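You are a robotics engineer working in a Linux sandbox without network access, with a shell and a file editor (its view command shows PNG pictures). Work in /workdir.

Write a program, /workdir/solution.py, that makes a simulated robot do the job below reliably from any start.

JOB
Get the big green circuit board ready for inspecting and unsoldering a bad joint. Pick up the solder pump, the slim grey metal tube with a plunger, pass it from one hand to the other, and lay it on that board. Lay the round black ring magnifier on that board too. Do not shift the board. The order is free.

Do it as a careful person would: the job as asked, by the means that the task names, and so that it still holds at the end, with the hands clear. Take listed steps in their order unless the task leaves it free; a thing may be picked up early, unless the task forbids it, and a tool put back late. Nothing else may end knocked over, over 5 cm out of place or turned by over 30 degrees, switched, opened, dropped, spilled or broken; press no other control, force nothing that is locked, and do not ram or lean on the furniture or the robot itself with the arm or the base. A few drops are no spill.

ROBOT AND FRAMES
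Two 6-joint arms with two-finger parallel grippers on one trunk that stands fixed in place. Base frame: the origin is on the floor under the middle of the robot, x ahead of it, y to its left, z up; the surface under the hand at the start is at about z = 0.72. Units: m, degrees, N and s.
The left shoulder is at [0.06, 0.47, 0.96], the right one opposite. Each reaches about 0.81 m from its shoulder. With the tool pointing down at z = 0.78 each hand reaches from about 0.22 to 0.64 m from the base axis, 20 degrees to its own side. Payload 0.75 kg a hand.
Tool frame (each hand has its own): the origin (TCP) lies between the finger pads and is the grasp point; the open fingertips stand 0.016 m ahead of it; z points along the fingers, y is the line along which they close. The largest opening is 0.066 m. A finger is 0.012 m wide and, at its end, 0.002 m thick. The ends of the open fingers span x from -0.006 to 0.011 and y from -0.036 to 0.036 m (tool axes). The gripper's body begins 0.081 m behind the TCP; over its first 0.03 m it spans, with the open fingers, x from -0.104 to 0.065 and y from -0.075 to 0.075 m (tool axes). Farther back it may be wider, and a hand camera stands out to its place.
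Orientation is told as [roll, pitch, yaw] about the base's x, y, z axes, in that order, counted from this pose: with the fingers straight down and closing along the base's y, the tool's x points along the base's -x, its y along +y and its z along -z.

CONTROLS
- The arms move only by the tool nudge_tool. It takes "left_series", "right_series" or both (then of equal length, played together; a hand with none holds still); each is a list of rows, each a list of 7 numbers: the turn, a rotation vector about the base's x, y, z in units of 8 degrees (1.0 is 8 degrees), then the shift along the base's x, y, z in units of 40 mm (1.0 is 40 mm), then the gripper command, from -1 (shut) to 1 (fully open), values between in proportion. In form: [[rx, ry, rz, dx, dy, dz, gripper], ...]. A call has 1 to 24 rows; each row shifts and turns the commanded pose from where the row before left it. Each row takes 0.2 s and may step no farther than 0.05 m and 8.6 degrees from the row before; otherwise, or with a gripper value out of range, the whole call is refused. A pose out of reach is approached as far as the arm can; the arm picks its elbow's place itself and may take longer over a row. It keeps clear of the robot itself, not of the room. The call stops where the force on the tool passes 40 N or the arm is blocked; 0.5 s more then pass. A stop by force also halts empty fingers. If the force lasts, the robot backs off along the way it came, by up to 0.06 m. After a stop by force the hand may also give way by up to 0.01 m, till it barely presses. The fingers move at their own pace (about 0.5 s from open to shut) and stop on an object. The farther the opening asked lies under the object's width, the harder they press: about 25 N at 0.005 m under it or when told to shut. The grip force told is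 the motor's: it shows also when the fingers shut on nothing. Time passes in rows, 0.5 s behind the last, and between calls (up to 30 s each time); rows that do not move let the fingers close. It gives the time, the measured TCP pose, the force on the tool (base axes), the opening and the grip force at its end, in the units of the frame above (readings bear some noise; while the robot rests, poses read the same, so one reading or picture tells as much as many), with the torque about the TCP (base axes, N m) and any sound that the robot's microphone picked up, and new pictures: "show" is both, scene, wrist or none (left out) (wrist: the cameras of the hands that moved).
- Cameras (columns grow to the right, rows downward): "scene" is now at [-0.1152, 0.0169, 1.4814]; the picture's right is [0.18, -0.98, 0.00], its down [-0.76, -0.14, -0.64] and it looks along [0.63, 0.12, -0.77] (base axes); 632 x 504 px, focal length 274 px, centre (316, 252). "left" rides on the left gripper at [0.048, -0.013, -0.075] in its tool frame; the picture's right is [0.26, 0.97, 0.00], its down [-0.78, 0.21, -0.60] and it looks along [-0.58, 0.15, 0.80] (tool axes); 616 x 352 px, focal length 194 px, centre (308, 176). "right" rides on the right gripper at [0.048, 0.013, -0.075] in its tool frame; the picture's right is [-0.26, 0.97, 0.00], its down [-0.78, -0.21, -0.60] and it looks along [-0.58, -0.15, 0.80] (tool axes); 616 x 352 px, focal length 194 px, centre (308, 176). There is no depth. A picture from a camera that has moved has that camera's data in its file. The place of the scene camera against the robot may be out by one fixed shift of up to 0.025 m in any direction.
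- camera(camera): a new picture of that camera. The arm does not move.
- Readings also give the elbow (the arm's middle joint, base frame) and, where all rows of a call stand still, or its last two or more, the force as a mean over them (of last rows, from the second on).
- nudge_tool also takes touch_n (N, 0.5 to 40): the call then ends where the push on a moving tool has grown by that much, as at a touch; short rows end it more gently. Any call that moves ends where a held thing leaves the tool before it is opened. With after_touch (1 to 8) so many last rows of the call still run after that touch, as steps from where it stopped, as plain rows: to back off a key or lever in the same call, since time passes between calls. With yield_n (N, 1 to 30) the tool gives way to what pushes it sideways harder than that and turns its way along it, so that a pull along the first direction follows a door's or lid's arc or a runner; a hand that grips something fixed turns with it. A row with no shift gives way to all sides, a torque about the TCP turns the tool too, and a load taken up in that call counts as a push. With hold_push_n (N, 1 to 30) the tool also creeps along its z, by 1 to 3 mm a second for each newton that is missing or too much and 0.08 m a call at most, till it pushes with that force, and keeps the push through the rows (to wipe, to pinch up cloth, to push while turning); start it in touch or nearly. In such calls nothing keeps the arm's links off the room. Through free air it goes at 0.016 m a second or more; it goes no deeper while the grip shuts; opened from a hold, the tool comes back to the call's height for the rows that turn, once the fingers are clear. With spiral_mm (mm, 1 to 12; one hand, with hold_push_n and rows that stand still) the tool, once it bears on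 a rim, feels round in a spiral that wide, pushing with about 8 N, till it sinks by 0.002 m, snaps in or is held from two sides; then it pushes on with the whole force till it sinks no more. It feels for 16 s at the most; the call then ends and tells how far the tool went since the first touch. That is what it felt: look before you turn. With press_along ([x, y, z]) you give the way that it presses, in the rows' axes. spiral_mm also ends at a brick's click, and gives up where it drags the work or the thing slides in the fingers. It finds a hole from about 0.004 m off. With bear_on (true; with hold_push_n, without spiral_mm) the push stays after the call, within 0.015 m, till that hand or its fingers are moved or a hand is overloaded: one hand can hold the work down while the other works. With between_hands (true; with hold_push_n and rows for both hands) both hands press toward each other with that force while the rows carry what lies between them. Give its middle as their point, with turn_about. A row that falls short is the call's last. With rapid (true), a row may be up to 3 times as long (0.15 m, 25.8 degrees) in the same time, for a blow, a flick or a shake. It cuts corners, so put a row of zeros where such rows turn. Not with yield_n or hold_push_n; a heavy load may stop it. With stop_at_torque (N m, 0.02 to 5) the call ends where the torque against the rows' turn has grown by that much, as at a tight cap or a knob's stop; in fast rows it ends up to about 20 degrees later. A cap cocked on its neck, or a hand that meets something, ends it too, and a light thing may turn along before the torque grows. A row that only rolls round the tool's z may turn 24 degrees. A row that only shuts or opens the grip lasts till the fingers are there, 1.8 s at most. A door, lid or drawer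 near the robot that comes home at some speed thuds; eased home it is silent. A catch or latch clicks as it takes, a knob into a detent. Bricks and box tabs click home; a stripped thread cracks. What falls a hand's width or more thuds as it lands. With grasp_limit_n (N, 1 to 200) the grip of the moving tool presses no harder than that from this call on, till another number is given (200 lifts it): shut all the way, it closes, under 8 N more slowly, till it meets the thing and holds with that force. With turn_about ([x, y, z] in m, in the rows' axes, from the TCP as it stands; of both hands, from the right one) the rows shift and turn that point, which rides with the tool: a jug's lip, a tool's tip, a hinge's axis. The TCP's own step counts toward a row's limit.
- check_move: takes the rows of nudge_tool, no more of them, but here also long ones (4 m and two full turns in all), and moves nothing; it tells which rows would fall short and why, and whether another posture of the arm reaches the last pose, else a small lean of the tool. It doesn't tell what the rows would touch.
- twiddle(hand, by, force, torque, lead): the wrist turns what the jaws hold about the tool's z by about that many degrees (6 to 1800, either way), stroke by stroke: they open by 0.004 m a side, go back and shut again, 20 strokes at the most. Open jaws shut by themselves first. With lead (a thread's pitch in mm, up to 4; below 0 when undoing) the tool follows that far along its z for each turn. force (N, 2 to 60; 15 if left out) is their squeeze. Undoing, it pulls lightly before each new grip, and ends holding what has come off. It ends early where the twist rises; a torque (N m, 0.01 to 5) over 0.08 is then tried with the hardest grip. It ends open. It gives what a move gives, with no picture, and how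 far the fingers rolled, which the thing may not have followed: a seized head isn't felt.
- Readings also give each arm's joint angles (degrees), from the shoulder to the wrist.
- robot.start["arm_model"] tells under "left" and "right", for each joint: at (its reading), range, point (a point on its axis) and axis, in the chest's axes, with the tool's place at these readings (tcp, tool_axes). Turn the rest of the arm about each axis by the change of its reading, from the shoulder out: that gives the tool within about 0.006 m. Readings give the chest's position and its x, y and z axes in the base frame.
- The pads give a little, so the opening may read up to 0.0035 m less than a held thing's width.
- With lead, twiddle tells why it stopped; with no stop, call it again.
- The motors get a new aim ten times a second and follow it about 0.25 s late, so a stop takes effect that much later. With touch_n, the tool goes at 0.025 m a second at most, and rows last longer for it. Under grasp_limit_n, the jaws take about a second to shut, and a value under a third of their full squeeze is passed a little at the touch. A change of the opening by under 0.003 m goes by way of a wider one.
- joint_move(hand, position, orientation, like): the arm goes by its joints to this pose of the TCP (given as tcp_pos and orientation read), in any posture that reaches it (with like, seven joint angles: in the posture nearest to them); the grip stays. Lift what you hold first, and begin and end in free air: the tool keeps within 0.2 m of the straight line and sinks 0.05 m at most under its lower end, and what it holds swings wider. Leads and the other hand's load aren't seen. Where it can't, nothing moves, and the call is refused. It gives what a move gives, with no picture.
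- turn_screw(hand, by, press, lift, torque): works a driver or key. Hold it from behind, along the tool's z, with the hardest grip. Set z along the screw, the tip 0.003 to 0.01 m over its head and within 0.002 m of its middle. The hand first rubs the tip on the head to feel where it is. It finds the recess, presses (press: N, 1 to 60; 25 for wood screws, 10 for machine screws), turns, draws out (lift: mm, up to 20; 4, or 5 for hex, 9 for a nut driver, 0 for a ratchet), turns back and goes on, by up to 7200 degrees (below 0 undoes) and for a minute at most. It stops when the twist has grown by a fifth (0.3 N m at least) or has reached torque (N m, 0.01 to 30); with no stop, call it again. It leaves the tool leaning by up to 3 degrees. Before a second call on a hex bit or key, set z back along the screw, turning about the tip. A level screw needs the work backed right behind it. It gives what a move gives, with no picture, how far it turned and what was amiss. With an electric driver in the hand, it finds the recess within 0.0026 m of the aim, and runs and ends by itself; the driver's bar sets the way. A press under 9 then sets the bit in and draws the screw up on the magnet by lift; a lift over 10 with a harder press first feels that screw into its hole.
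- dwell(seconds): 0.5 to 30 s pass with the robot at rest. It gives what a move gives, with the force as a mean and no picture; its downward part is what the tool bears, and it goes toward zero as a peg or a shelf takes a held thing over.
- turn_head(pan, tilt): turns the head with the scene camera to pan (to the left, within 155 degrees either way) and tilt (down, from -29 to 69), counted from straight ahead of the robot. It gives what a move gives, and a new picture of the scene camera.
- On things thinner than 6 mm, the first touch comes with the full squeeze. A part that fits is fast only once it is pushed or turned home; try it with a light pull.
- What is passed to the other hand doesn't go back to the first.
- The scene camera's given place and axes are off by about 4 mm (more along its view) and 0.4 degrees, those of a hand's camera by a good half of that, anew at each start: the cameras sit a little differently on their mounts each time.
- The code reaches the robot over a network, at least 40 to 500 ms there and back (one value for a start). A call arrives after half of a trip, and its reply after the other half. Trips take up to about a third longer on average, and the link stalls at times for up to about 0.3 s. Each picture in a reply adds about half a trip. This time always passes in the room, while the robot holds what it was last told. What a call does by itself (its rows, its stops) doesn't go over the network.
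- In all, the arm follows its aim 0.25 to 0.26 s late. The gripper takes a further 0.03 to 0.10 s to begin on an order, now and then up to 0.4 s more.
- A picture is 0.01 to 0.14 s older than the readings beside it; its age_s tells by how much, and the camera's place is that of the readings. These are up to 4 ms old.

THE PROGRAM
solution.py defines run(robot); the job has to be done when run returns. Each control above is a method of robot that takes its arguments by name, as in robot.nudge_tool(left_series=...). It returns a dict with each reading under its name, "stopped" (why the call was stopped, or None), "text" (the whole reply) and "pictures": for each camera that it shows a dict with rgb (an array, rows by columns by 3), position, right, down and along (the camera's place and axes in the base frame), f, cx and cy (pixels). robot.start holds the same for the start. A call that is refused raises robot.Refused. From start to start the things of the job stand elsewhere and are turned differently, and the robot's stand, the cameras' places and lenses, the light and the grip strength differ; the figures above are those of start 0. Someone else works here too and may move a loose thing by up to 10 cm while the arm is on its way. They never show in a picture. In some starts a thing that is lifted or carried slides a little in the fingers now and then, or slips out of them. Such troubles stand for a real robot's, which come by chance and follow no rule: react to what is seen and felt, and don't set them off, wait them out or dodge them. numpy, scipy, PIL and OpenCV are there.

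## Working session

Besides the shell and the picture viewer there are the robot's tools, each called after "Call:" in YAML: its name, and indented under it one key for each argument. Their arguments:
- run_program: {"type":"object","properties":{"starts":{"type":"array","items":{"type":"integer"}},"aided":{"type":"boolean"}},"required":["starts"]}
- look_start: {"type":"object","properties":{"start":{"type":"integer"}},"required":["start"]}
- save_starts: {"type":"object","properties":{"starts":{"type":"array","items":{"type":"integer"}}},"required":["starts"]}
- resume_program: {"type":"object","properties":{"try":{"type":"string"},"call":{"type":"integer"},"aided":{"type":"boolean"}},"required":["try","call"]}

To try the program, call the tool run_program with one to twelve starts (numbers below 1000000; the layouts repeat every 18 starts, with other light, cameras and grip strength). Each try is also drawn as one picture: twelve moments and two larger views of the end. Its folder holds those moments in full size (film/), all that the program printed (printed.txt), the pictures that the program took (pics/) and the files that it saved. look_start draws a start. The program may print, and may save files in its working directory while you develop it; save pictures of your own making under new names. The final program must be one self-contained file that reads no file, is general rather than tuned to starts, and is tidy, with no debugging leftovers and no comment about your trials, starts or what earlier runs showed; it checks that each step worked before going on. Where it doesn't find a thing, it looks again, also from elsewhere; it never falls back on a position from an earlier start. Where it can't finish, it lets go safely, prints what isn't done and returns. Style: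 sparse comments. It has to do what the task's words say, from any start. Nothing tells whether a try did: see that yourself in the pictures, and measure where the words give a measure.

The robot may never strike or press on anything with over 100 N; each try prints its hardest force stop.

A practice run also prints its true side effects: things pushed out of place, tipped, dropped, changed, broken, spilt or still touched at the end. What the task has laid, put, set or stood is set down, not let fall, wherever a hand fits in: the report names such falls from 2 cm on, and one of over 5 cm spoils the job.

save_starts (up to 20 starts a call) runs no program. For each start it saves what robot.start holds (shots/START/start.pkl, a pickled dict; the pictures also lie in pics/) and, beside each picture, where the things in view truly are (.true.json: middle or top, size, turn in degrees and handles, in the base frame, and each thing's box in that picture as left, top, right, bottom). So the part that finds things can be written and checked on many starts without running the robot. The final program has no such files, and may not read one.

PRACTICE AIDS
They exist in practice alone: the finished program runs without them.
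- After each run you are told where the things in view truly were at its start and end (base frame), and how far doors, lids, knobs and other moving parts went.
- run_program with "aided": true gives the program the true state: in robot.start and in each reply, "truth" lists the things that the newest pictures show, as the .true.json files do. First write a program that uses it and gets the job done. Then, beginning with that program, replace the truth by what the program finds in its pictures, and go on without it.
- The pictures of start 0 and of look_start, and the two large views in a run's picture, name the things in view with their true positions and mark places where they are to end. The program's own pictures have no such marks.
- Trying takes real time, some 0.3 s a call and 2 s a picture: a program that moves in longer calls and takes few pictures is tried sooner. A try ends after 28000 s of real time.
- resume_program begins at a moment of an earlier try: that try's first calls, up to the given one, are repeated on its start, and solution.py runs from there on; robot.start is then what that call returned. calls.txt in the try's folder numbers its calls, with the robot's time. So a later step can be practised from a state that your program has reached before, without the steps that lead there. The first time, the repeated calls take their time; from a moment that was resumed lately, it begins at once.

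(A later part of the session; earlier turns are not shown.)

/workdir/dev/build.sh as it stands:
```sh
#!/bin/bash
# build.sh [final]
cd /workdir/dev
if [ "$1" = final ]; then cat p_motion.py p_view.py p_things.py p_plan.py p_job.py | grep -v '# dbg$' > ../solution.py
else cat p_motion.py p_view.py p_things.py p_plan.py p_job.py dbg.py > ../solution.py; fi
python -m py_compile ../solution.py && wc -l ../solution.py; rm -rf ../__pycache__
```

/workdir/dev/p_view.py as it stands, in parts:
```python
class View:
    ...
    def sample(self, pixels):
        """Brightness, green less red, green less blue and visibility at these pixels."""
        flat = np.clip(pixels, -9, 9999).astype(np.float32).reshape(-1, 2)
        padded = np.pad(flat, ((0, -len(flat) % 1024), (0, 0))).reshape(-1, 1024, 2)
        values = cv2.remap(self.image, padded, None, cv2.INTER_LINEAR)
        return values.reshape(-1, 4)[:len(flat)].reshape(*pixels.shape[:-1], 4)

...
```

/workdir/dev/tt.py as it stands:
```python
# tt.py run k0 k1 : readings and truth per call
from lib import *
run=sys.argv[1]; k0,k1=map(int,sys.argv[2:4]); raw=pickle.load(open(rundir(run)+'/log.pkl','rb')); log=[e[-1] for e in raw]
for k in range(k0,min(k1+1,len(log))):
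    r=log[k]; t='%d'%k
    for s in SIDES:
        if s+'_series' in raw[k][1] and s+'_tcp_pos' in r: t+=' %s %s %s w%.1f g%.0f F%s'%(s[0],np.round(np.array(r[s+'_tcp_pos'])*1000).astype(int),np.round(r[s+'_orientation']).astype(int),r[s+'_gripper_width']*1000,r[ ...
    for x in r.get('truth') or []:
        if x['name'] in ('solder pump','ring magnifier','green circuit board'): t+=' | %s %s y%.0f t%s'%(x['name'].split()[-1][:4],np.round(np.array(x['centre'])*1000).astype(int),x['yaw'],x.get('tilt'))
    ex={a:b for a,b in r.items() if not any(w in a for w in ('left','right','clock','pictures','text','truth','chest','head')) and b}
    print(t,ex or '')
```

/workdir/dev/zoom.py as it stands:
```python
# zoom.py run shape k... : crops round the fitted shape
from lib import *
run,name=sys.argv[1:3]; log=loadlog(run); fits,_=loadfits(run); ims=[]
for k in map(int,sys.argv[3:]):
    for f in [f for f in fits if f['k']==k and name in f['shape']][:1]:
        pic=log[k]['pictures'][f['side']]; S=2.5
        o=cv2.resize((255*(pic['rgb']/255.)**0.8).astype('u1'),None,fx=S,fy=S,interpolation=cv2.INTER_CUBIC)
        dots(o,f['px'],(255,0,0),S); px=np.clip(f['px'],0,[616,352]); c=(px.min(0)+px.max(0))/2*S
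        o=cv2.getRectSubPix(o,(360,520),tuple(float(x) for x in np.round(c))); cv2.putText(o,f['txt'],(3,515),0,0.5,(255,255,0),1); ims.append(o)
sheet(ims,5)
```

Call:
run_program:
  starts: [36,37,39,40,42]
  aided: true

```text
start 36: the program ran to its end; ended at 139 s after 52 calls; force stops 0; side effects: none; picture: runs/010_start36/film.png
truly, at the start (base frame, m): solder pump middle [0.512, -0.298, 0.73], turned 157.0 degrees; green circuit board middle [0.553, -0.017, 0.785], turned -106.0 degrees; ring magnifier middle [0.55, 0.215, 0.728], turned -40.0 degrees; blue film capacitor middle [0.54, 0.081, 0.752], turned -49.0 degrees; black eight microfarad capacitor middle [0.529, 0.075, 0.733], turned -89.0 degrees; open parts tub middle [0.57, 0.05, 0.755], turned -90.0 degrees; black point-three microfarad capacitor middle [0.571, 0.081, 0.732], turned -87.0 degrees; brown four microfarad capacitor middle [0.62, 0.086, 0.755], turned -17.0 degrees; brown five microfarad capacitor middle [0.617, 0.077, 0.734], turned -9.0 degrees; solder pump plunger middle [0.588, -0.33, 0.73], slid to -0.0 (shut 0.0, open 0.032); black wire offcut middle [0.673, -0.164, 0.726]; hand coil of solder middle [0.729, -0.181, 0.728], turned -78.0 degrees; long-nose pliers handle middle [0.74, 0.071, 0.732], turned to -0.0 degrees (shut 0.0, open 32.0); long-nose pliers middle [0.754, 0.083, 0.732], turned 92.0 degrees
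truly, at the end (base frame, m): solder pump middle [0.499, 0.032, 0.813], turned 135.0 degrees; green circuit board middle [0.553, -0.017, 0.785], turned -106.0 degrees; ring magnifier middle [0.426, 0.014, 0.81], turned -23.0 degrees; blue film capacitor middle [0.54, 0.081, 0.752], turned -49.0 degrees; black point-three microfarad capacitor middle [0.571, 0.081, 0.732], turned -87.0 degrees; solder pump plunger middle [0.557, -0.025, 0.811], slid to -0.0 (shut 0.0, open 0.032)
truly, parts that move: solder pump plunger slides from 0 (shut) to 32 (open) mm: -0 at the start, -0 to -0 on the way, -0 at the end; long-nose pliers handle turns from 0 (shut) to 32 (open) degrees: -0 at the start, -0 to -0 on the way, -0 at the end; solder pump button slides from 0 (shut) to 3 (open) mm: -0 at the start, -0 to -0 on the way, -0 at the end; wire strippers handle turns from 0 (shut) to 32 (open) degrees: -0 at the start, -0 to -0 on the way, -0 at the end

start 37: the program crashed; ended at 124 s after 47 calls; force stops 0; side effects: none; picture: runs/010_start37/film.png
truly, at the start (base frame, m): solder pump middle [0.406, -0.175, 0.73], turned 145.0 degrees; green circuit board middle [0.453, -0.067, 0.785], turned -106.0 degrees; ring magnifier middle [0.431, 0.282, 0.728], turned -118.0 degrees; blue film capacitor middle [0.44, 0.031, 0.752], turned -49.0 degrees; black eight microfarad capacitor middle [0.429, 0.025, 0.733], turned -89.0 degrees; open parts tub middle [0.47, 0.0, 0.755], turned -90.0 degrees; solder pump plunger middle [0.473, -0.221, 0.73], slid to -0.0 (shut 0.0, open 0.032); brown four microfarad capacitor middle [0.52, 0.036, 0.755], turned -17.0 degrees; black wire offcut middle [0.573, -0.214, 0.726]; hand coil of solder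 middle [0.629, -0.231, 0.728], turned -78.0 degrees
truly, at the end (base frame, m): solder pump middle [0.405, -0.013, 0.813], turned 125.0 degrees; green circuit board middle [0.453, -0.067, 0.785], turned -106.0 degrees; ring magnifier middle [0.431, 0.282, 0.728], turned -118.0 degrees; forty-seven ohm resistor middle [0.6, 0.543, 0.725], turned -82.0 degrees; green nine-volt battery middle [0.67, 0.548, 0.728], turned -100.0 degrees; board brush middle [0.659, 0.615, 0.728], turned 2.0 degrees; blue nine-volt battery middle [0.736, 0.553, 0.728], turned -70.0 degrees; copper wire coil middle [0.696, 0.386, 0.775], turned -72.0 degrees; grey cable hank middle [0.698, 0.364, 0.749], turned -73.0 degrees; two-part wire box middle [0.735, 0.377, 0.765], turned -73.0 degrees; grey wire coil middle [0.702, 0.338, 0.775], turned -63.0 degrees; steel dish middle [0.825, 0.58, 0.74], turned -90.0 degrees; black cable hank middle [0.769, 0.387, 0.749], turned -73.0 degrees; tea box middle [0.897, 0.384, 0.749], turned -88.0 degrees; solder wire spool middle [0.76, 0.248, 0.738], turned -80.0 degrees; solder pump plunger middle [0.452, -0.081, 0.81], slid to -0.0 (shut 0.0, open 0.032)
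truly, parts that move: solder pump plunger slides from 0 (shut) to 32 (open) mm: -0 at the start, -0 to -0 on the way, -0 at the end; solder pump button slides from 0 (shut) to 3 (open) mm: -0 at the start, -0 to -0 on the way, -0 at the end; long-nose pliers handle turns from 0 (shut) to 32 (open) degrees: -0 at the start, -0 to -0 on the way, -0 at the end
Setback: the solder pump slipped out
Traceback (most recent call last):
  File "solution.py", line 1152, in run
    job.work()
    ~~~~~~~~^^
  File "solution.py", line 1138, in work
    self.attempt(self.put, thing)
    ~~~~~~~~~~~~^^^^^^^^^^^^^^^^^
  File "solution.py", line 1125, in attempt
    return step(*arguments)
  File "solution.py", line 1115, in put
    pose = self.find(thing)
  File "solution.py", line 942, in find
    fit = next(iter(self.spot(view, thing, point, 0.16)), None)
                    ~~~~~~~~~^^^^^^^^^^^^^^^^^^^^^^^^^^
  File "solution.py", line 900, in spot
    for guess in view.scan(thing, places, thing.SPACING, count)]
                 ~~~~~~~~~^^^^^^^^^^^^^^^^^^^^^^^^^^^^^^^^^^^^^
  File "solution.py", line 349, in scan
    places = places[self.sample(self.project(places))[:, 3] > 0.5]
                    ~~~~~~~~~~~^^^^^^^^^^^^^^^^^^^^^^
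  File "solution.py", line 300, in sample
    values = cv2.remap(self.image, padded, None, cv2.INTER_LINEAR)
cv2.error: OpenCV(4.12.0) /io/opencv/modules/imgproc/src/imgwarp.cpp:1703: error: (-215:Assertion failed) !_map1.empty() in function 'remap'

start 39: the program crashed; ended at 20 s after 4 calls; force stops 0; side effects: none; picture: runs/010_start39/film.png
truly, at the start (base frame, m): solder pump middle [0.457, -0.361, 0.73], turned 112.0 degrees; green circuit board middle [0.503, -0.067, 0.785], turned -106.0 degrees; ring magnifier middle [0.385, 0.158, 0.728], turned -149.0 degrees; solder pump plunger middle [0.488, -0.436, 0.73], slid to -0.0 (shut 0.0, open 0.032); blue film capacitor middle [0.49, 0.031, 0.752], turned -49.0 degrees; black eight microfarad capacitor middle [0.479, 0.025, 0.733], turned -89.0 degrees; open parts tub middle [0.52, 0.0, 0.755], turned -90.0 degrees; black wire offcut middle [0.623, -0.214, 0.726]; black point-three microfarad capacitor middle [0.521, 0.031, 0.732], turned -87.0 degrees; brown four microfarad capacitor middle [0.57, 0.036, 0.755], turned -17.0 degrees; brown five microfarad capacitor middle [0.567, 0.027, 0.734], turned -9.0 degrees; hand coil of solder middle [0.679, -0.231, 0.728], turned -78.0 degrees; rusty flat file middle [0.715, -0.394, 0.726], turned 164.0 degrees; red screwdriver middle [0.813, -0.368, 0.736], turned -6.0 degrees; terminal strip middle [0.777, -0.381, 0.73], turned -85.0 degrees; wire strippers middle [0.796, -0.459, 0.732], turned -62.0 degrees
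truly, at the end (base frame, m): solder pump middle [0.457, -0.361, 0.73], turned 112.0 degrees; green circuit board middle [0.503, -0.067, 0.785], turned -106.0 degrees; ring magnifier middle [0.385, 0.158, 0.728], turned -149.0 degrees; solder pump button middle [0.472, -0.396, 0.742], slid to -0.0 (shut 0.0, open 0.003); solder pump plunger middle [0.488, -0.436, 0.73], slid to -0.0 (shut 0.0, open 0.032); black wire offcut middle [0.623, -0.214, 0.726]; rusty flat file middle [0.715, -0.394, 0.726], turned 164.0 degrees; red screwdriver middle [0.813, -0.368, 0.736], turned -6.0 degrees; hand coil of solder middle [0.679, -0.231, 0.728], turned -78.0 degrees; terminal strip middle [0.777, -0.381, 0.73], turned -85.0 degrees; grey wire offcut middle [0.766, -0.501, 0.725]; wire strippers middle [0.796, -0.459, 0.732], turned -62.0 degrees; open parts tub middle [0.52, 0.0, 0.755], turned -90.0 degrees; black one microfarad capacitor middle [0.569, -0.014, 0.752], turned -7.0 degrees; black two microfarad capacitor middle [0.573, -0.017, 0.733], turned -4.0 degrees; wire strippers handle middle [0.814, -0.441, 0.733], turned to -0.0 degrees (shut 0.0, open 32.0)
truly, parts that move: solder pump plunger slides from 0 (shut) to 32 (open) mm: -0 at the start, -0 to -0 on the way, -0 at the end; solder pump button slides from 0 (shut) to 3 (open) mm: -0 at the start, -0 to -0 on the way, -0 at the end; wire strippers handle turns from 0 (shut) to 32 (open) degrees: -0 at the start, -0 to -0 on the way, -0 at the end
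Traceback (most recent call last):
  File "solution.py", line 1152, in run
    job.work()
    ~~~~~~~~^^
  File "solution.py", line 1138, in work
    self.attempt(self.put, thing)
    ~~~~~~~~~~~~^^^^^^^^^^^^^^^^^
  File "solution.py", line 1125, in attempt
    return step(*arguments)
  File "solution.py", line 1115, in put
    pose = self.find(thing)
  File "solution.py", line 942, in find
    fit = next(iter(self.spot(view, thing, point, 0.16)), None)
                    ~~~~~~~~~^^^^^^^^^^^^^^^^^^^^^^^^^^
  File "solution.py", line 900, in spot
    for guess in view.scan(thing, places, thing.SPACING, count)]
                 ~~~~~~~~~^^^^^^^^^^^^^^^^^^^^^^^^^^^^^^^^^^^^^
  File "solution.py", line 349, in scan
    places = places[self.sample(self.project(places))[:, 3] > 0.5]
                    ~~~~~~~~~~~^^^^^^^^^^^^^^^^^^^^^^
  File "solution.py", line 300, in sample
    values = cv2.remap(self.image, padded, None, cv2.INTER_LINEAR)
cv2.error: OpenCV(4.12.0) /io/opencv/modules/imgproc/src/imgwarp.cpp:1703: error: (-215:Assertion failed) !_map1.empty() in function 'remap'

start 40: the program ran to its end; ended at 193 s after 61 calls; force stops 0; side effects: none; picture: runs/010_start40/film.png
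truly, at the start (base frame, m): solder pump middle [0.51, -0.215, 0.73], turned -112.0 degrees; green circuit board middle [0.503, -0.067, 0.785], turned -106.0 degrees; ring magnifier middle [0.548, 0.157, 0.728], turned -5.0 degrees; blue film capacitor middle [0.49, 0.031, 0.752], turned -49.0 degrees; black eight microfarad capacitor middle [0.479, 0.025, 0.733], turned -89.0 degrees; open parts tub middle [0.52, 0.0, 0.755], turned -90.0 degrees; black point-three microfarad capacitor middle [0.521, 0.031, 0.732], turned -87.0 degrees; brown four microfarad capacitor middle [0.57, 0.036, 0.755], turned -17.0 degrees; brown five microfarad capacitor middle [0.567, 0.027, 0.734], turned -9.0 degrees; black wire offcut middle [0.623, -0.214, 0.726]; hand coil of solder middle [0.679, -0.231, 0.728], turned -78.0 degrees
truly, at the end (base frame, m): solder pump middle [0.454, -0.016, 0.814], turned 130.0 degrees; green circuit board middle [0.503, -0.067, 0.785], turned -106.0 degrees; ring magnifier middle [0.375, -0.038, 0.81], turned 42.0 degrees; solder pump plunger middle [0.506, -0.079, 0.811], slid to -0.0 (shut 0.0, open 0.032); black wire offcut middle [0.623, -0.214, 0.726]; blue film capacitor middle [0.49, 0.031, 0.752], turned -49.0 degrees; black eight microfarad capacitor middle [0.479, 0.025, 0.733], turned -89.0 degrees
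truly, parts that move: solder pump plunger slides from 0 (shut) to 32 (open) mm: -0 at the start, -0 to -0 on the way, -0 at the end; solder pump button slides from 0 (shut) to 3 (open) mm: -0 at the start, -0 to -0 on the way, -0 at the end; long-nose pliers handle turns from 0 (shut) to 32 (open) degrees: -0 at the start, -0 to -0 on the way, -0 at the end
Setback: the ring magnifier is no longer where it was

start 42: the program crashed; ended at 116 s after 40 calls; force stops 0; side effects: none; picture: runs/010_start42/film.png
truly, at the start (base frame, m): solder pump middle [0.41, -0.261, 0.73], turned 168.0 degrees; green circuit board middle [0.453, -0.117, 0.785], turned -106.0 degrees; ring magnifier middle [0.474, 0.143, 0.728], turned -173.0 degrees; solder pump button middle [0.448, -0.269, 0.742], slid to -0.0 (shut 0.0, open 0.003); blue film capacitor middle [0.44, -0.019, 0.752], turned -49.0 degrees; solder pump plunger middle [0.49, -0.278, 0.73], slid to -0.0 (shut 0.0, open 0.032); black eight microfarad capacitor middle [0.429, -0.025, 0.733], turned -89.0 degrees; open parts tub middle [0.47, -0.05, 0.755], turned -90.0 degrees; black point-three microfarad capacitor middle [0.471, -0.019, 0.732], turned -87.0 degrees; brown four microfarad capacitor middle [0.52, -0.014, 0.755], turned -17.0 degrees; brown five microfarad capacitor middle [0.517, -0.023, 0.734], turned -9.0 degrees; black wire offcut middle [0.573, -0.264, 0.726]; hand coil of solder middle [0.629, -0.281, 0.728], turned -78.0 degrees; red screwdriver middle [0.763, -0.418, 0.736], turned -6.0 degrees; rusty flat file middle [0.665, -0.444, 0.726], turned 164.0 degrees; long-nose pliers handle middle [0.64, -0.029, 0.732], turned to -0.0 degrees (shut 0.0, open 32.0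)
truly, at the end (base frame, m): solder pump middle [0.401, -0.065, 0.814], turned 123.0 degrees; green circuit board middle [0.452, -0.117, 0.785], turned -106.0 degrees; ring magnifier middle [0.476, 0.206, 0.728], turned -172.0 degrees; blue film capacitor middle [0.44, -0.019, 0.752], turned -49.0 degrees; brown four microfarad capacitor middle [0.52, -0.014, 0.755], turned -17.0 degrees; brown five microfarad capacitor middle [0.517, -0.023, 0.734], turned -9.0 degrees; open parts tub middle [0.47, -0.05, 0.755], turned -90.0 degrees; black test probe middle [0.726, 0.159, 0.731], turned -10.0 degrees; solder wire spool middle [0.76, 0.198, 0.738], turned -80.0 degrees; black one microfarad capacitor middle [0.519, -0.064, 0.752], turned -7.0 degrees; black test lead middle [0.716, 0.098, 0.737]; two-part wire box middle [0.735, 0.327, 0.765], turned -73.0 degrees; red test lead middle [0.713, 0.082, 0.74]; black two microfarad capacitor middle [0.523, -0.067, 0.733], turned -4.0 degrees; forty-seven ohm resistor middle [0.6, 0.493, 0.725], turned -82.0 degrees; long-nose pliers handle middle [0.64, -0.029, 0.732], turned to -0.0 degrees (shut 0.0, open 32.0)
truly, parts that move: solder pump button slides from 0 (shut) to 3 (open) mm: -0 at the start, -0 to -0 on the way, -0 at the end; solder pump plunger slides from 0 (shut) to 32 (open) mm: -0 at the start, -0 to -0 on the way, -0 at the end; long-nose pliers handle turns from 0 (shut) to 32 (open) degrees: -0 at the start, -0 to -0 on the way, -0 at the end
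Setback: the ring magnifier is no longer where it was
Traceback (most recent call last):
  File "solution.py", line 1152, in run
    job.work()
    ~~~~~~~~^^
  File "solution.py", line 1138, in work
    self.attempt(self.put, thing)
    ~~~~~~~~~~~~^^^^^^^^^^^^^^^^^
  File "solution.py", line 1125, in attempt
    return step(*arguments)
  File "solution.py", line 1115, in put
    pose = self.find(thing)
  File "solution.py", line 942, in find
    fit = next(iter(self.spot(view, thing, point, 0.16)), None)
                    ~~~~~~~~~^^^^^^^^^^^^^^^^^^^^^^^^^^
  File "solution.py", line 900, in spot
    for guess in view.scan(thing, places, thing.SPACING, count)]
                 ~~~~~~~~~^^^^^^^^^^^^^^^^^^^^^^^^^^^^^^^^^^^^^
  File "solution.py", line 349, in scan
    places = places[self.sample(self.project(places))[:, 3] > 0.5]
                    ~~~~~~~~~~~^^^^^^^^^^^^^^^^^^^^^^
  File "solution.py", line 300, in sample
    values = cv2.remap(self.image, padded, None, cv2.INTER_LINEAR)
cv2.error: OpenCV(4.12.0) /io/opencv/modules/imgproc/src/imgwarp.cpp:1703: error: (-215:Assertion failed) !_map1.empty() in function 'remap'
```

```bash
cd /workdir/dev; sed -i 's/np.pad(flat, ((0, -len(flat) % 1024), (0, 0)))/np.pad(flat, ((0, 1024 - len(flat) % 1024), (0, 0)))/' p_view.py; ./build.sh; cat ../runs/010_start36/dbg.txt | grep -v plan; echo; cat ../runs/010_start37/dbg.txt | grep -v plan
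```

```text
1185 ../solution.py
board [0.5, 0.43, 0.21, 0.27]
2 l boar 0.61 u0.73 s0.35 z1.5 bias [-14.3   2.4  -1.7] skew [ 2.2 -0.3 -3.4]
2 r boar 0.72 u0.58 s0.67 z1.7 bias [-5.9 15.5  3.1] skew [ 2.3 -2.8  2.2]
3 s pump 0.69 u0.07 s1.00 z1.2 at [ 530. -301.  730.] yaw 160 d [-3.2  0.3 -0.1]
3 s pump 0.65 u0.06 s1.00 z1.0 at [ 508. -293.  730.] yaw -20 d [2.4 0.3 0. ]
3 s pump 0.78 u0.08 s1.00 z1.4 at [ 495. -287.  730.] yaw -24 d [3.5 0.4 0.1]
3 s pump 0.73 u0.09 s1.00 z1.8 at [ 516. -296.  730.] yaw 157 d [ 0.9  4.9 -0. ]
3 s pump 0.49 u0.30 s1.00 z0.6 BAD at [617. 152. 730.] yaw -180 d [ 0.7 -2.3 -0. ]
3 s pump 0.49 u0.35 s1.00 z0.7 BAD at [588. 152. 730.] yaw -1 d [-0.9 -2.4 -0.1]
3 s pump 0.46 u0.20 s1.00 z0.4 BAD at [503.  34. 813.] yaw 59 d [-1.8 -0.3 -0.1]
3 s pump 0.32 u0.23 s1.00 z0.2 BAD at [519.  59. 814.] yaw -119 d [-0.1  0.6  0. ]
4 r pump 0.66 u0.15 s1.00 z1.0 at [ 513. -285.  726.] yaw -25 d [-3.1  1.3 -4. ]
4 r pump 0.61 u0.15 s1.00 z1.2 at [ 542. -296.  729.] yaw 156 d [ 1.7  4.8 -0.7]
4 r pump 0.58 u0.14 s1.00 z1.9 at [ 550. -299.  722.] yaw 160 d [-14.6   8.7  -8.5]
4 r pump 0.66 u0.15 s1.00 z1.7 at [ 526. -291.  723.] yaw -19 d [-11.7   9.6  -6.6]
4 r pump 0.38 u0.18 s0.48 z0.7 BAD at [ 366. -132.  725.] yaw -90 d [ 3.5 -5.2 -5.1]
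4 r pump 0.39 u0.22 s0.42 z1.1 BAD at [ 364. -165.  725.] yaw 94 d [  1.  -10.   -4.9]
5 r pump 0.69 u0.23 s0.75 z1.9 at [ 515. -284.  729.] yaw -24 d [-11.1   6.3  -1. ]
6 r pump 0.64 u0.22 s0.79 z1.0 at [ 508. -282.  734.] yaw -24 d [-6.2  2.6  5.1]
7 r pump 0.69 u0.25 s0.85 z0.4 at [ 507. -282.  735.] yaw -24 d [-1.2 -0.   1.1]
8 r pump 0.66 u0.35 s0.81 z0.3 at [ 506. -282.  736.] yaw -24 d [-0.9  0.2  0.8]
  grip miss [-0.5  1.2 -0.1]
12 r pump 0.76 u0.26 s0.54 z1.1 hold [22.8  0.8  3.4] s 20.5 pitch 4.4 w 18.2
14 r boar 0.46 u0.34 s0.18 z2.5 bias [-6.1 -0.7 -4.2] skew [ 2.4 -2.6 -0.5]
14 r pump 0.60 u0.73 s0.53 z0.9 hold [23.1  1.6  5.7] s 20.7 pitch 3.5 w 18.2
16 l boar 0.61 u0.56 s0.68 z1.3 bias [-23.1   7.7  -1.2] skew [ 2.8 -2.1 -3.6]
16 l pump 0.64 u0.46 s1.00 z0.8 at [477.  12. 865.] yaw -15 d [ 0.1 -0.4  2.3]
17 l boar 0.54 u0.71 s0.56 z0.7 bias [-22.7   8.1  -2.3] skew [ 2.5 -2.2 -3.6]
17 l pump 0.62 u0.54 s1.00 z1.0 at [478.  13. 865.] yaw -15 d [0.5 0.6 2.3]
18 l boar 0.52 u0.69 s0.45 z0.4 bias [-23.    8.3  -2.8] skew [ 2.4 -2.2 -3.5]
18 l pump 0.62 u0.57 s1.00 z1.1 at [477.  14. 865.] yaw -15 d [0.1 1.4 2.1]
  take miss [0.3 1.  0.3]
24 l boar 0.53 u0.62 s0.26 z0.3 bias [-23.    8.3  -2.8] skew [ 2.4 -2.2 -3.4]
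24 l pump 0.72 u0.62 s0.73 z0.7 hold [-17.6   1.2  11.1] s -21.6 pitch 12.5 w 19.7
25 l boar 0.60 u0.50 s0.29 z1.5 bias [-16.7  11.1  -0.1] skew [ 2.  -1.2 -3.2]
25 l pump 0.68 u0.71 s0.67 z0.4 hold [-17.9   1.4  10.8] s -21.8 pitch 12.0 w 19.1
26 l boar 0.52 u0.50 s0.26 z0.7 bias [-16.6  11.7   0.2] skew [ 2.3 -0.9 -3. ]
26 l pump 0.63 u0.43 s0.72 z1.9 hold [-14.2  -0.4  12.4] s -18.3 pitch 11.4 w 19.1
  gap 22.8
27 l boar 0.46 u0.50 s0.24 z0.6 bias [-16.2  11.6   0.9] skew [ 2.4 -0.7 -3. ]
27 l pump 0.62 u0.44 s0.64 z1.3 hold [-16.7   0.9  10.9] s -20.7 pitch 13.7 w 19.1
  gap 12.6
28 l boar 0.43 u0.50 s0.23 z0.3 bias [-16.2  11.9   0.8] skew [ 2.4 -0.7 -3.2]
28 l pump 0.68 u0.47 s0.64 z0.4 hold [-17.5   1.1   9.9] s -21.3 pitch 13.0 w 19.0
  gap 7.0
29 l boar 0.42 u0.50 s0.22 z0.3 bias [-16.5  11.8   0.7] skew [ 2.3 -0.7 -3.3]
29 l pump 0.67 u0.41 s0.64 z0.2 hold [-17.2   1.1  10.3] s -21.2 pitch 13.9 w 19.0
  gap 2.5
32 l boar 0.60 u0.69 s0.78 z1.9 bias [-14.5   9.7  -4.4] skew [ 2.8 -0.6 -3.2]
32 l pump 0.66 u0.45 s1.00 z0.5 at [483.  41. 814.] yaw -45 d [-1.2 -1.7  0.1]
34 s magn 0.83 u0.06 s1.00 z0.1 at [536. 220. 728.] yaw -0 d [-0.  -0.3  0. ]
34 s magn 0.80 u0.48 s1.00 z0.6 at [ 390. -526.  728.] yaw 0 d [-2.  -1.7  0. ]
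34 s magn 0.70 u0.30 s1.00 z0.7 at [ 227. -333.  728.] yaw -0 d [ 3.4 -1.4  0.1]
34 s magn 0.49 u0.38 s1.00 z0.3 BAD at [479.  56. 812.] yaw -0 d [-1.5  0.6  0. ]
35 l boar 0.51 u0.68 s0.19 z1.1 bias [-16.9   6.5  -1.8] skew [ 1.8 -0.  -3.9]
35 l magn 0.84 u0.08 s1.00 z0.4 at [531. 218. 727.] yaw 0 d [ 0.9 -1.9 -0.6]
35 l magn 0.57 u0.36 s0.66 z0.9 BAD at [635.  60. 724.] yaw -1 d [-5.4 -3.3 -3.6]
35 l magn 0.48 u0.54 s1.00 z0.4 BAD at [679.  73. 728.] yaw -0 d [-1.3 -2.2 -0.1]
35 l magn 0.10 u0.42 s0.18 z2.2 BAD at [398. 106. 816.] yaw -0 d [-13.1  -0.7   1.1]
36 l magn 0.64 u0.08 s1.00 z0.6 at [528. 221. 728.] yaw 117 d [-2.6  2.8 -0.3]
37 l magn 0.64 u0.26 s1.00 z0.5 at [529. 221. 726.] yaw 117 d [ 0.9 -0.1 -1.3]
38 l magn 0.71 u0.33 s1.00 z1.3 at [534. 220. 728.] yaw 117 d [ 4.5 -1.   1.7]
  grip miss [-1.  -0.2 -0.1]
42 l magn 0.63 u0.34 s0.90 z1.5 hold [ 1.3  0.7 14.5] s 6.2 pitch 22.9 w 52.6
44 l boar 0.52 u0.58 s0.54 z0.9 bias [-16.9  10.8   1.2] skew [ 2.5 -1.1 -3.8]
44 l magn 0.84 u0.53 s0.90 z1.2 hold [ 1.5  0.6 11.7] s 4.1 pitch 18.5 w 52.6
45 l boar 0.52 u0.72 s0.55 z0.7 bias [-17.4  12.2   1.2] skew [ 2.2 -1.1 -3.6]
45 l magn 0.82 u0.60 s0.90 z0.1 hold [ 1.6  0.7 11.5] s 3.9 pitch 18.6 w 52.6
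  gap 23.6
46 l boar 0.52 u0.69 s0.58 z0.5 bias [-17.6  12.2   0.8] skew [ 2.2 -1.1 -3.7]
46 l magn 0.81 u0.60 s0.90 z0.1 hold [ 1.6  0.6 11.7] s 4.1 pitch 18.5 w 52.6
  gap 10.2
47 l boar 0.51 u0.54 s0.56 z0.5 bias [-17.8  12.2   1.2] skew [ 2.1 -1.  -3.8]
47 l magn 0.78 u0.72 s0.90 z0.3 hold [ 1.3  0.7 11.2] s 4.3 pitch 19.3 w 52.6
  gap 5.1
48 l boar 0.52 u0.50 s0.55 z0.4 bias [-18.1  12.    1.1] skew [ 2.2 -0.9 -3.7]
48 l magn 0.79 u0.69 s0.90 z0.1 hold [ 1.   0.8 11.5] s 4.6 pitch 19.3 w 52.6
  gap 2.7
51 l boar 0.62 u0.70 s0.91 z1.1 bias [-15.4   9.7   0.6] skew [ 2.7 -1.1 -3.2]
51 l pump 0.67 u0.44 s1.00 z0.1 at [483.  41. 813.] yaw -45 d [ 0.1 -0.  -0.1]
51 l magn 0.82 u0.55 s1.00 z0.7 at [408.  22. 812.] yaw 134 d [ 1.4 -0.1  1.1]

board [0.6, 0.53, 0.25, 0.32]
2 l boar 0.57 u0.49 s0.62 z1.2 bias [-13.1  -3.6   0.1] skew [ 1.9  1.4 -1.2]
2 r boar 0.74 u0.58 s0.77 z1.8 bias [-20.3   8.9  -0.5] skew [-3.3  0.6  1.1]
3 s pump 0.66 u0.25 s1.00 z0.9 at [ 420. -193.  730.] yaw 147 d [-2.1  2.5 -0. ]
3 s pump 0.68 u0.27 s1.00 z0.9 at [ 396. -179.  730.] yaw -32 d [-1.5  3.3 -0. ]
3 s pump 0.74 u0.30 s1.00 z1.4 at [ 386. -171.  730.] yaw -35 d [-0.5  4.5 -0. ]
3 s pump 0.74 u0.31 s1.00 z1.0 at [ 409. -187.  730.] yaw 146 d [-2.4  2.5 -0.1]
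3 s pump 0.48 u0.15 s1.00 z0.6 at [ 571. -146.  730.] yaw -14 d [-3.4  0.8 -0.1]
3 s pump 0.41 u0.18 s1.00 z0.1 BAD at [ 602. -154.  730.] yaw 166 d [ 0.2 -0.2  0. ]
3 s pump 0.47 u0.21 s1.00 z0.8 BAD at [ 499. -131.  807.] yaw -12 d [0.9 2.  0.1]
3 s pump 0.43 u0.20 s1.00 z0.7 BAD at [ 523. -138.  807.] yaw 166 d [-2.3  2.5  0.1]
4 r boar 0.65 u0.56 s0.45 z1.2 bias [-22.5   5.5  -1.1] skew [-1.6 -1.1  1.9]
4 r pump 0.83 u0.20 s0.88 z1.1 at [ 383. -170.  730.] yaw -34 d [-3.3  0.3  0.2]
4 r pump 0.58 u0.20 s1.00 z1.5 at [ 404. -184.  730.] yaw 145 d [-6.7  0.4 -0.3]
4 r pump 0.35 u0.31 s0.71 z0.6 BAD at [ 437. -204.  730.] yaw 152 d [2.1 1.1 0.2]
4 r pump 0.51 u0.30 s0.69 z1.0 BAD at [ 410. -188.  730.] yaw -34 d [-0.9  3.   0.1]
4 r pump 0.45 u0.47 s1.00 z1.0 BAD at [546.  -7. 731.] yaw -3 d [-0.9  3.1  0.9]
4 r pump 0.45 u0.45 s1.00 z1.6 BAD at [579.  -8. 732.] yaw -175 d [4.7 2.8 2.3]
4 r pump 0.47 u0.42 s1.00 z0.9 BAD at [502. -87. 810.] yaw 12 d [4.4 0.8 0.8]
4 r pump 0.38 u0.43 s1.00 z0.3 BAD at [525. -79. 810.] yaw -166 d [0.3 0.7 0.3]
5 r boar 0.61 u0.50 s0.18 z0.6 bias [-24.3   7.3  -1.8] skew [-1.6 -0.3  2.3]
5 r pump 0.74 u0.21 s0.94 z0.4 at [ 383. -171.  731.] yaw -35 d [-0.2 -0.9  0.9]
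6 r pump 0.73 u0.26 s0.89 z0.3 at [ 384. -172.  731.] yaw -35 d [ 1.3 -0.6  0.3]
7 r pump 0.73 u0.27 s0.86 z0.2 at [ 385. -172.  731.] yaw -35 d [ 0.4 -0.3  0.2]
  grip miss [0.2 0.4 2.1]
11 r boar 0.55 u0.50 s0.20 z0.9 bias [-25.5   7.6  -2. ] skew [-1.4 -0.4  2.7]
## SETBACK 11 the solder pump slipped out
16 r boar 0.65 u0.81 s0.36 z1.0 bias [-21.1   7.7  -3.3] skew [-1.9 -1.4  1.7]
16 r pump 0.77 u0.22 s1.00 z2.0 at [ 393. -187.  730.] yaw -18 d [-10.8   4.4  -0.4]
16 r pump 0.43 u0.12 s1.00 z0.8 BAD at [ 432. -200.  730.] yaw 161 d [ 1.4 -1.6  0.2]
16 r pump 0.45 u0.17 s1.00 z1.9 BAD at [ 435. -200.  730.] yaw 162 d [-10.5   4.7   0.3]
16 r pump 0.42 u0.20 s1.00 z0.9 BAD at [ 417. -195.  730.] yaw -18 d [-0.9  3.  -0.1]
16 r pump 0.40 u0.30 s1.00 z0.7 BAD at [563. -83. 729.] yaw -13 d [-0.3 -2.7 -0.7]
16 r pump 0.43 u0.32 s1.00 z0.6 BAD at [591. -89. 729.] yaw 166 d [-0.  -2.2 -0.5]
16 r pump 0.38 u0.40 s1.00 z1.5 BAD at [496. -86. 810.] yaw 15 d [8.8 0.9 0.9]
16 r pump 0.38 u0.32 s0.79 z1.0 BAD at [511. -80. 809.] yaw -169 d [-3.  -0.2 -0.6]
17 r boar 0.62 u0.50 s0.15 z0.5 bias [-23.2   7.7  -1.9] skew [-1.6 -1.   2.1]
17 r pump 0.76 u0.26 s0.91 z0.5 at [ 391. -189.  731.] yaw -19 d [-1.5 -1.7  0.6]
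18 r pump 0.76 u0.33 s0.87 z0.3 at [ 392. -189.  730.] yaw -19 d [ 0.6 -0.5 -0.2]
19 r pump 0.77 u0.32 s0.83 z0.3 at [ 393. -189.  730.] yaw -19 d [ 0.8 -0.2 -0.1]
  grip miss [-1.2  0.8  1.6]
23 r boar 0.53 u0.50 s0.11 z0.8 bias [-24.9   8.3  -1.1] skew [-1.8 -0.9  2.1]
23 r pump 0.80 u0.35 s0.64 z1.3 hold [21.5 -1.8 11. ] s 19.6 pitch -0.3 w 20.0
25 r boar 0.61 u0.57 s0.23 z1.6 bias [-31.   13.1  -2.2] skew [-1.2 -0.   2.9]
25 r pump 0.66 u0.58 s0.62 z0.9 hold [21.6 -1.  12.1] s 19.0 pitch 2.5 w 19.6
27 l boar 0.65 u0.65 s0.73 z1.5 bias [-26.    1.9  -2.3] skew [ 1.6 -0.2 -0.6]
27 l pump 0.63 u0.43 s1.00 z1.6 at [361. -22. 871.] yaw -20 d [-3.2 -1.5  0.3]
28 l boar 0.56 u0.65 s0.64 z0.5 bias [-26.1   2.5  -1.6] skew [ 1.8 -0.2 -0.7]
28 l pump 0.59 u0.45 s1.00 z1.8 at [361. -23. 870.] yaw -20 d [-2.8 -2.3 -0.6]
29 l boar 0.51 u0.66 s0.56 z0.3 bias [-26.1   2.6  -2. ] skew [ 1.8 -0.1 -0.8]
29 l pump 0.62 u0.44 s1.00 z1.8 at [361. -22. 870.] yaw -20 d [-3.3 -2.  -0.6]
  take miss [1.1 1.  0.2]
35 l boar 0.54 u0.65 s0.32 z0.4 bias [-25.8   2.2  -2.3] skew [ 1.8 -0.1 -0.7]
35 l pump 0.63 u0.54 s0.65 z1.7 hold [-19.   -1.4  12.4] s -22.8 pitch 9.8 w 19.2
36 l boar 0.60 u0.65 s0.31 z1.0 bias [-21.2   2.7  -0.9] skew [ 1.5 -0.2  0. ]
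36 l pump 0.63 u0.54 s0.64 z0.3 hold [-18.8  -1.   12.3] s -22.7 pitch 11.0 w 19.2
37 l boar 0.56 u0.65 s0.30 z0.6 bias [-21.5   3.5  -0.7] skew [ 1.2 -0.1  0.1]
37 l pump 0.60 u0.59 s0.67 z0.2 hold [-19.2  -1.2  12.7] s -23.2 pitch 10.8 w 19.2
  gap 25.5
38 l boar 0.52 u0.66 s0.31 z0.3 bias [-21.6   3.7  -0.5] skew [ 1.1 -0.2  0. ]
38 l pump 0.60 u0.51 s0.67 z0.4 hold [-19.2  -1.7  12.2] s -22.9 pitch 9.7 w 19.2
  gap 12.0
39 l boar 0.49 u0.65 s0.28 z0.5 bias [-22.1   3.9  -0.9] skew [ 1.1 -0.2  0.1]
39 l pump 0.64 u0.47 s0.65 z0.5 hold [-19.6  -1.   12.3] s -23.4 pitch 9.7 w 19.2
  gap 5.0
40 l boar 0.47 u0.64 s0.27 z0.2 bias [-22.   4.  -1.] skew [ 1.  -0.2  0.1]
40 l pump 0.66 u0.46 s0.65 z0.3 hold [-19.3  -1.1  13. ] s -23.1 pitch 9.5 w 19.2
  gap 1.5
43 l boar 0.64 u0.59 s0.81 z0.9 bias [-20.3   2.1  -1.2] skew [ 1.2 -0.2  0.2]
43 l pump 0.64 u0.56 s1.00 z0.8 at [383. -11. 813.] yaw -55 d [ 3.5  0.5 -0.2]
45 s magn 0.89 u0.22 s1.00 z0.6 at [653. 559. 728.] yaw 0 d [-3.3 -1.2 -0.2]
45 s magn 0.75 u0.06 s1.00 z0.4 at [406. 283. 728.] yaw -0 d [-1.8 -1.  -0.1]
45 s magn 0.68 u0.25 s1.00 z0.3 at [218. 332. 728.] yaw 0 d [-1.5  0.4 -0. ]
45 s magn 0.66 u0.47 s1.00 z0.9 at [379.  29. 813.] yaw -0 d [-4.7  1.5  0. ]
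```

View /workdir/runs/010_start37/film.png

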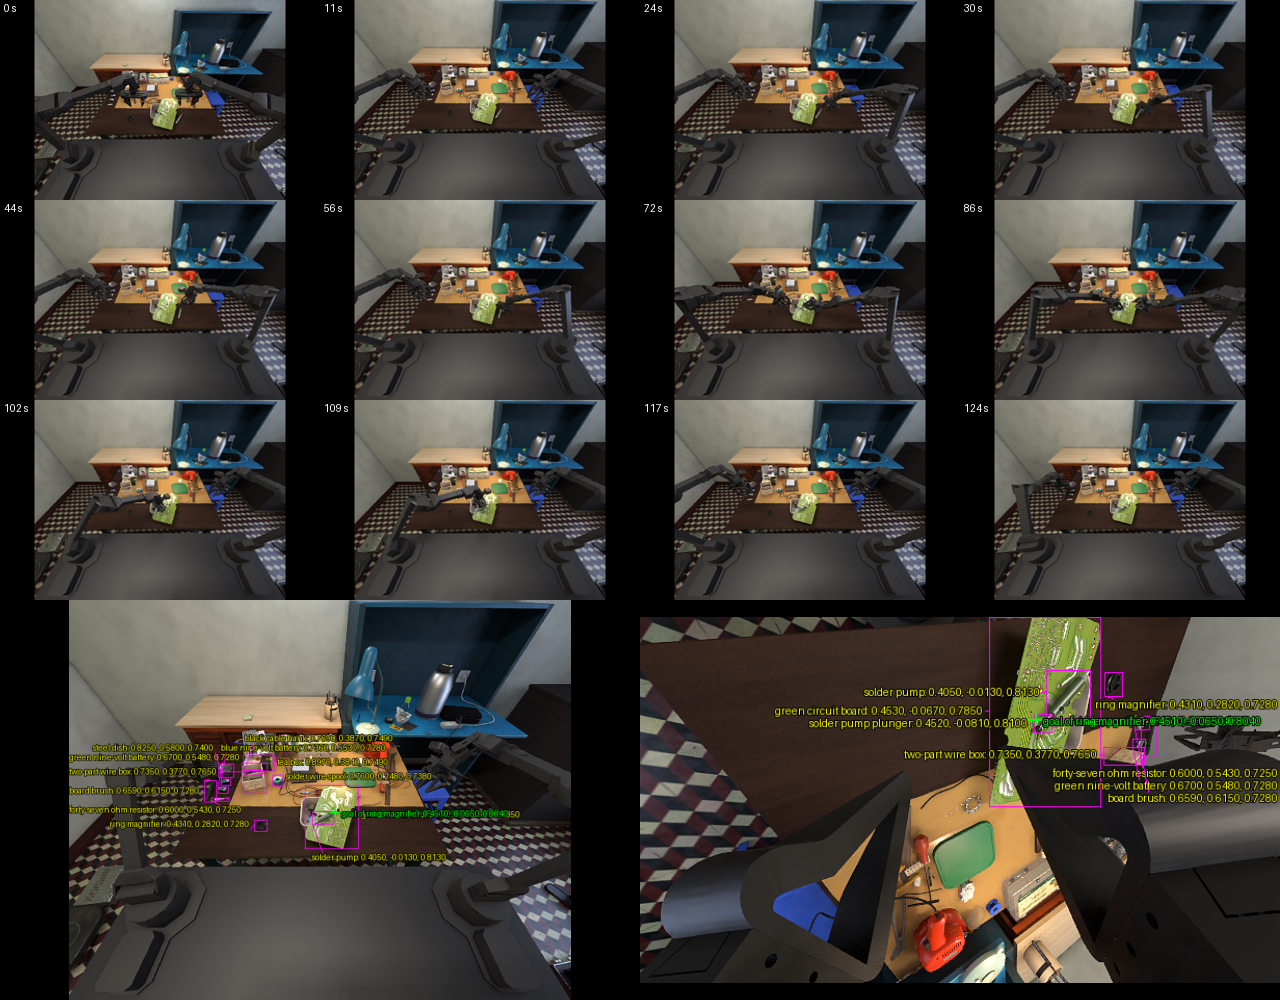

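```bash
cd /workdir/dev; python tt.py 010_start37 6 12; python tt.py 010_start37 19 23;  python tt.py 010_start36 8 12; python zoom.py 010_start36 pump 4 5 8 12 14
```

```text
6 r [ 420 -216  778] [ 25  12 -32] w36.1 g0 F[-11  -6   7] | pump [ 406 -175  730] y145 t0 | boar [453 -67 785] y-106 t3 | magn [431 282 728] y-118 t0 
7 r [ 426 -205  757] [ 26  12 -32] w36.1 g0 F[-11  -6   7] | pump [ 406 -175  730] y145 t0 | boar [453 -67 785] y-106 t3 | magn [431 282 728] y-118 t0 
8 r [ 427 -199  746] [ 26  12 -32] w36.8 g1 F[-14  -9  14] | pump [ 406 -175  730] y145 t0 | boar [453 -67 785] y-106 t3 | magn [431 282 728] y-118 t0 
9 r [ 428 -198  746] [ 26  12 -32] w19.1 g21 F[-8 -5  8] | pump [ 406 -174  730] y143 t3 | boar [453 -67 785] y-106 t3 | magn [431 282 728] y-118 t0 
10 r [ 429 -213  786] [ 26  12 -32] w0.0 g17 F[ 11   6 -11] | pump [ 414 -192  730] y161 t90 | boar [453 -67 785] y-106 t3 | magn [431 282 728] y-118 t0 
11 | pump [ 414 -192  730] y161 t90 | boar [453 -67 785] y-106 t3 | magn [431 282 728] y-118 t0 
12 r [ 429 -213  786] [ 26  12 -32] w0.0 g16 F[0 1 1] | pump [ 414 -192  730] y161 t90 | boar [453 -67 785] y-106 t3 | magn [431 282 728] y-118 t0 {'stopped': 'stopped in row 1 (right hand): the held thing left the tool; the commanded pose is now the measured one'}
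19 r [ 435 -212  755] [ 19   1 -21] w35.7 g0 F[-8 -5  6] | pump [ 414 -192  730] y161 t90 | boar [453 -67 785] y-106 t3 | magn [431 282 728] y-118 t0 
20 r [ 435 -209  744] [ 19   2 -21] w36.6 g0 F[-13  -9  11] | pump [ 414 -192  730] y161 t90 | boar [453 -67 785] y-106 t3 | magn [431 282 728] y-118 t0 
21 r [ 436 -208  744] [ 19   2 -21] w20.0 g21 F[-9 -6  7] | pump [ 413 -194  730] y161 t88 | boar [453 -67 785] y-106 t3 | magn [431 282 728] y-118 t0 
22 r [ 445 -220  780] [ 19   2 -21] w20.0 g22 F[ -1   0 -11] | pump [ 423 -207  766] y161 t88 | boar [453 -67 785] y-106 t3 | magn [431 282 728] y-118 t0 
23 | pump [ 423 -207  766] y161 t88 | boar [453 -67 785] y-106 t3 | magn [431 282 728] y-118 t0 
8 r [ 530 -306  753] [ -3  -4 -26] w36.0 g0 F[-14  -5   6] | pump [ 512 -298  730] y157 t0 | boar [553 -17 785] y-106 t3 | magn [550 215 728] y-40 t0 
9 r [ 532 -307  741] [ -4  -4 -26] w36.0 g0 F[-16  -6   5] | pump [ 512 -298  730] y157 t0 | boar [553 -17 785] y-106 t3 | magn [550 215 728] y-40 t0 
10 r [ 532 -307  741] [ -4  -4 -26] w18.2 g32 F[-9 -3  5] | pump [ 512 -299  730] y157 t2 | boar [553 -17 785] y-106 t3 | magn [550 215 728] y-40 t0 
11 r [ 533 -306  777] [ -4  -4 -26] w18.2 g32 F[ -2   0 -10] | pump [ 514 -298  767] y157 t2 | boar [553 -17 785] y-106 t3 | magn [550 215 728] y-40 t0 
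12 | pump [ 514 -298  767] y157 t2 | boar [553 -17 785] y-106 t3 | magn [550 215 728] y-40 t0 
```

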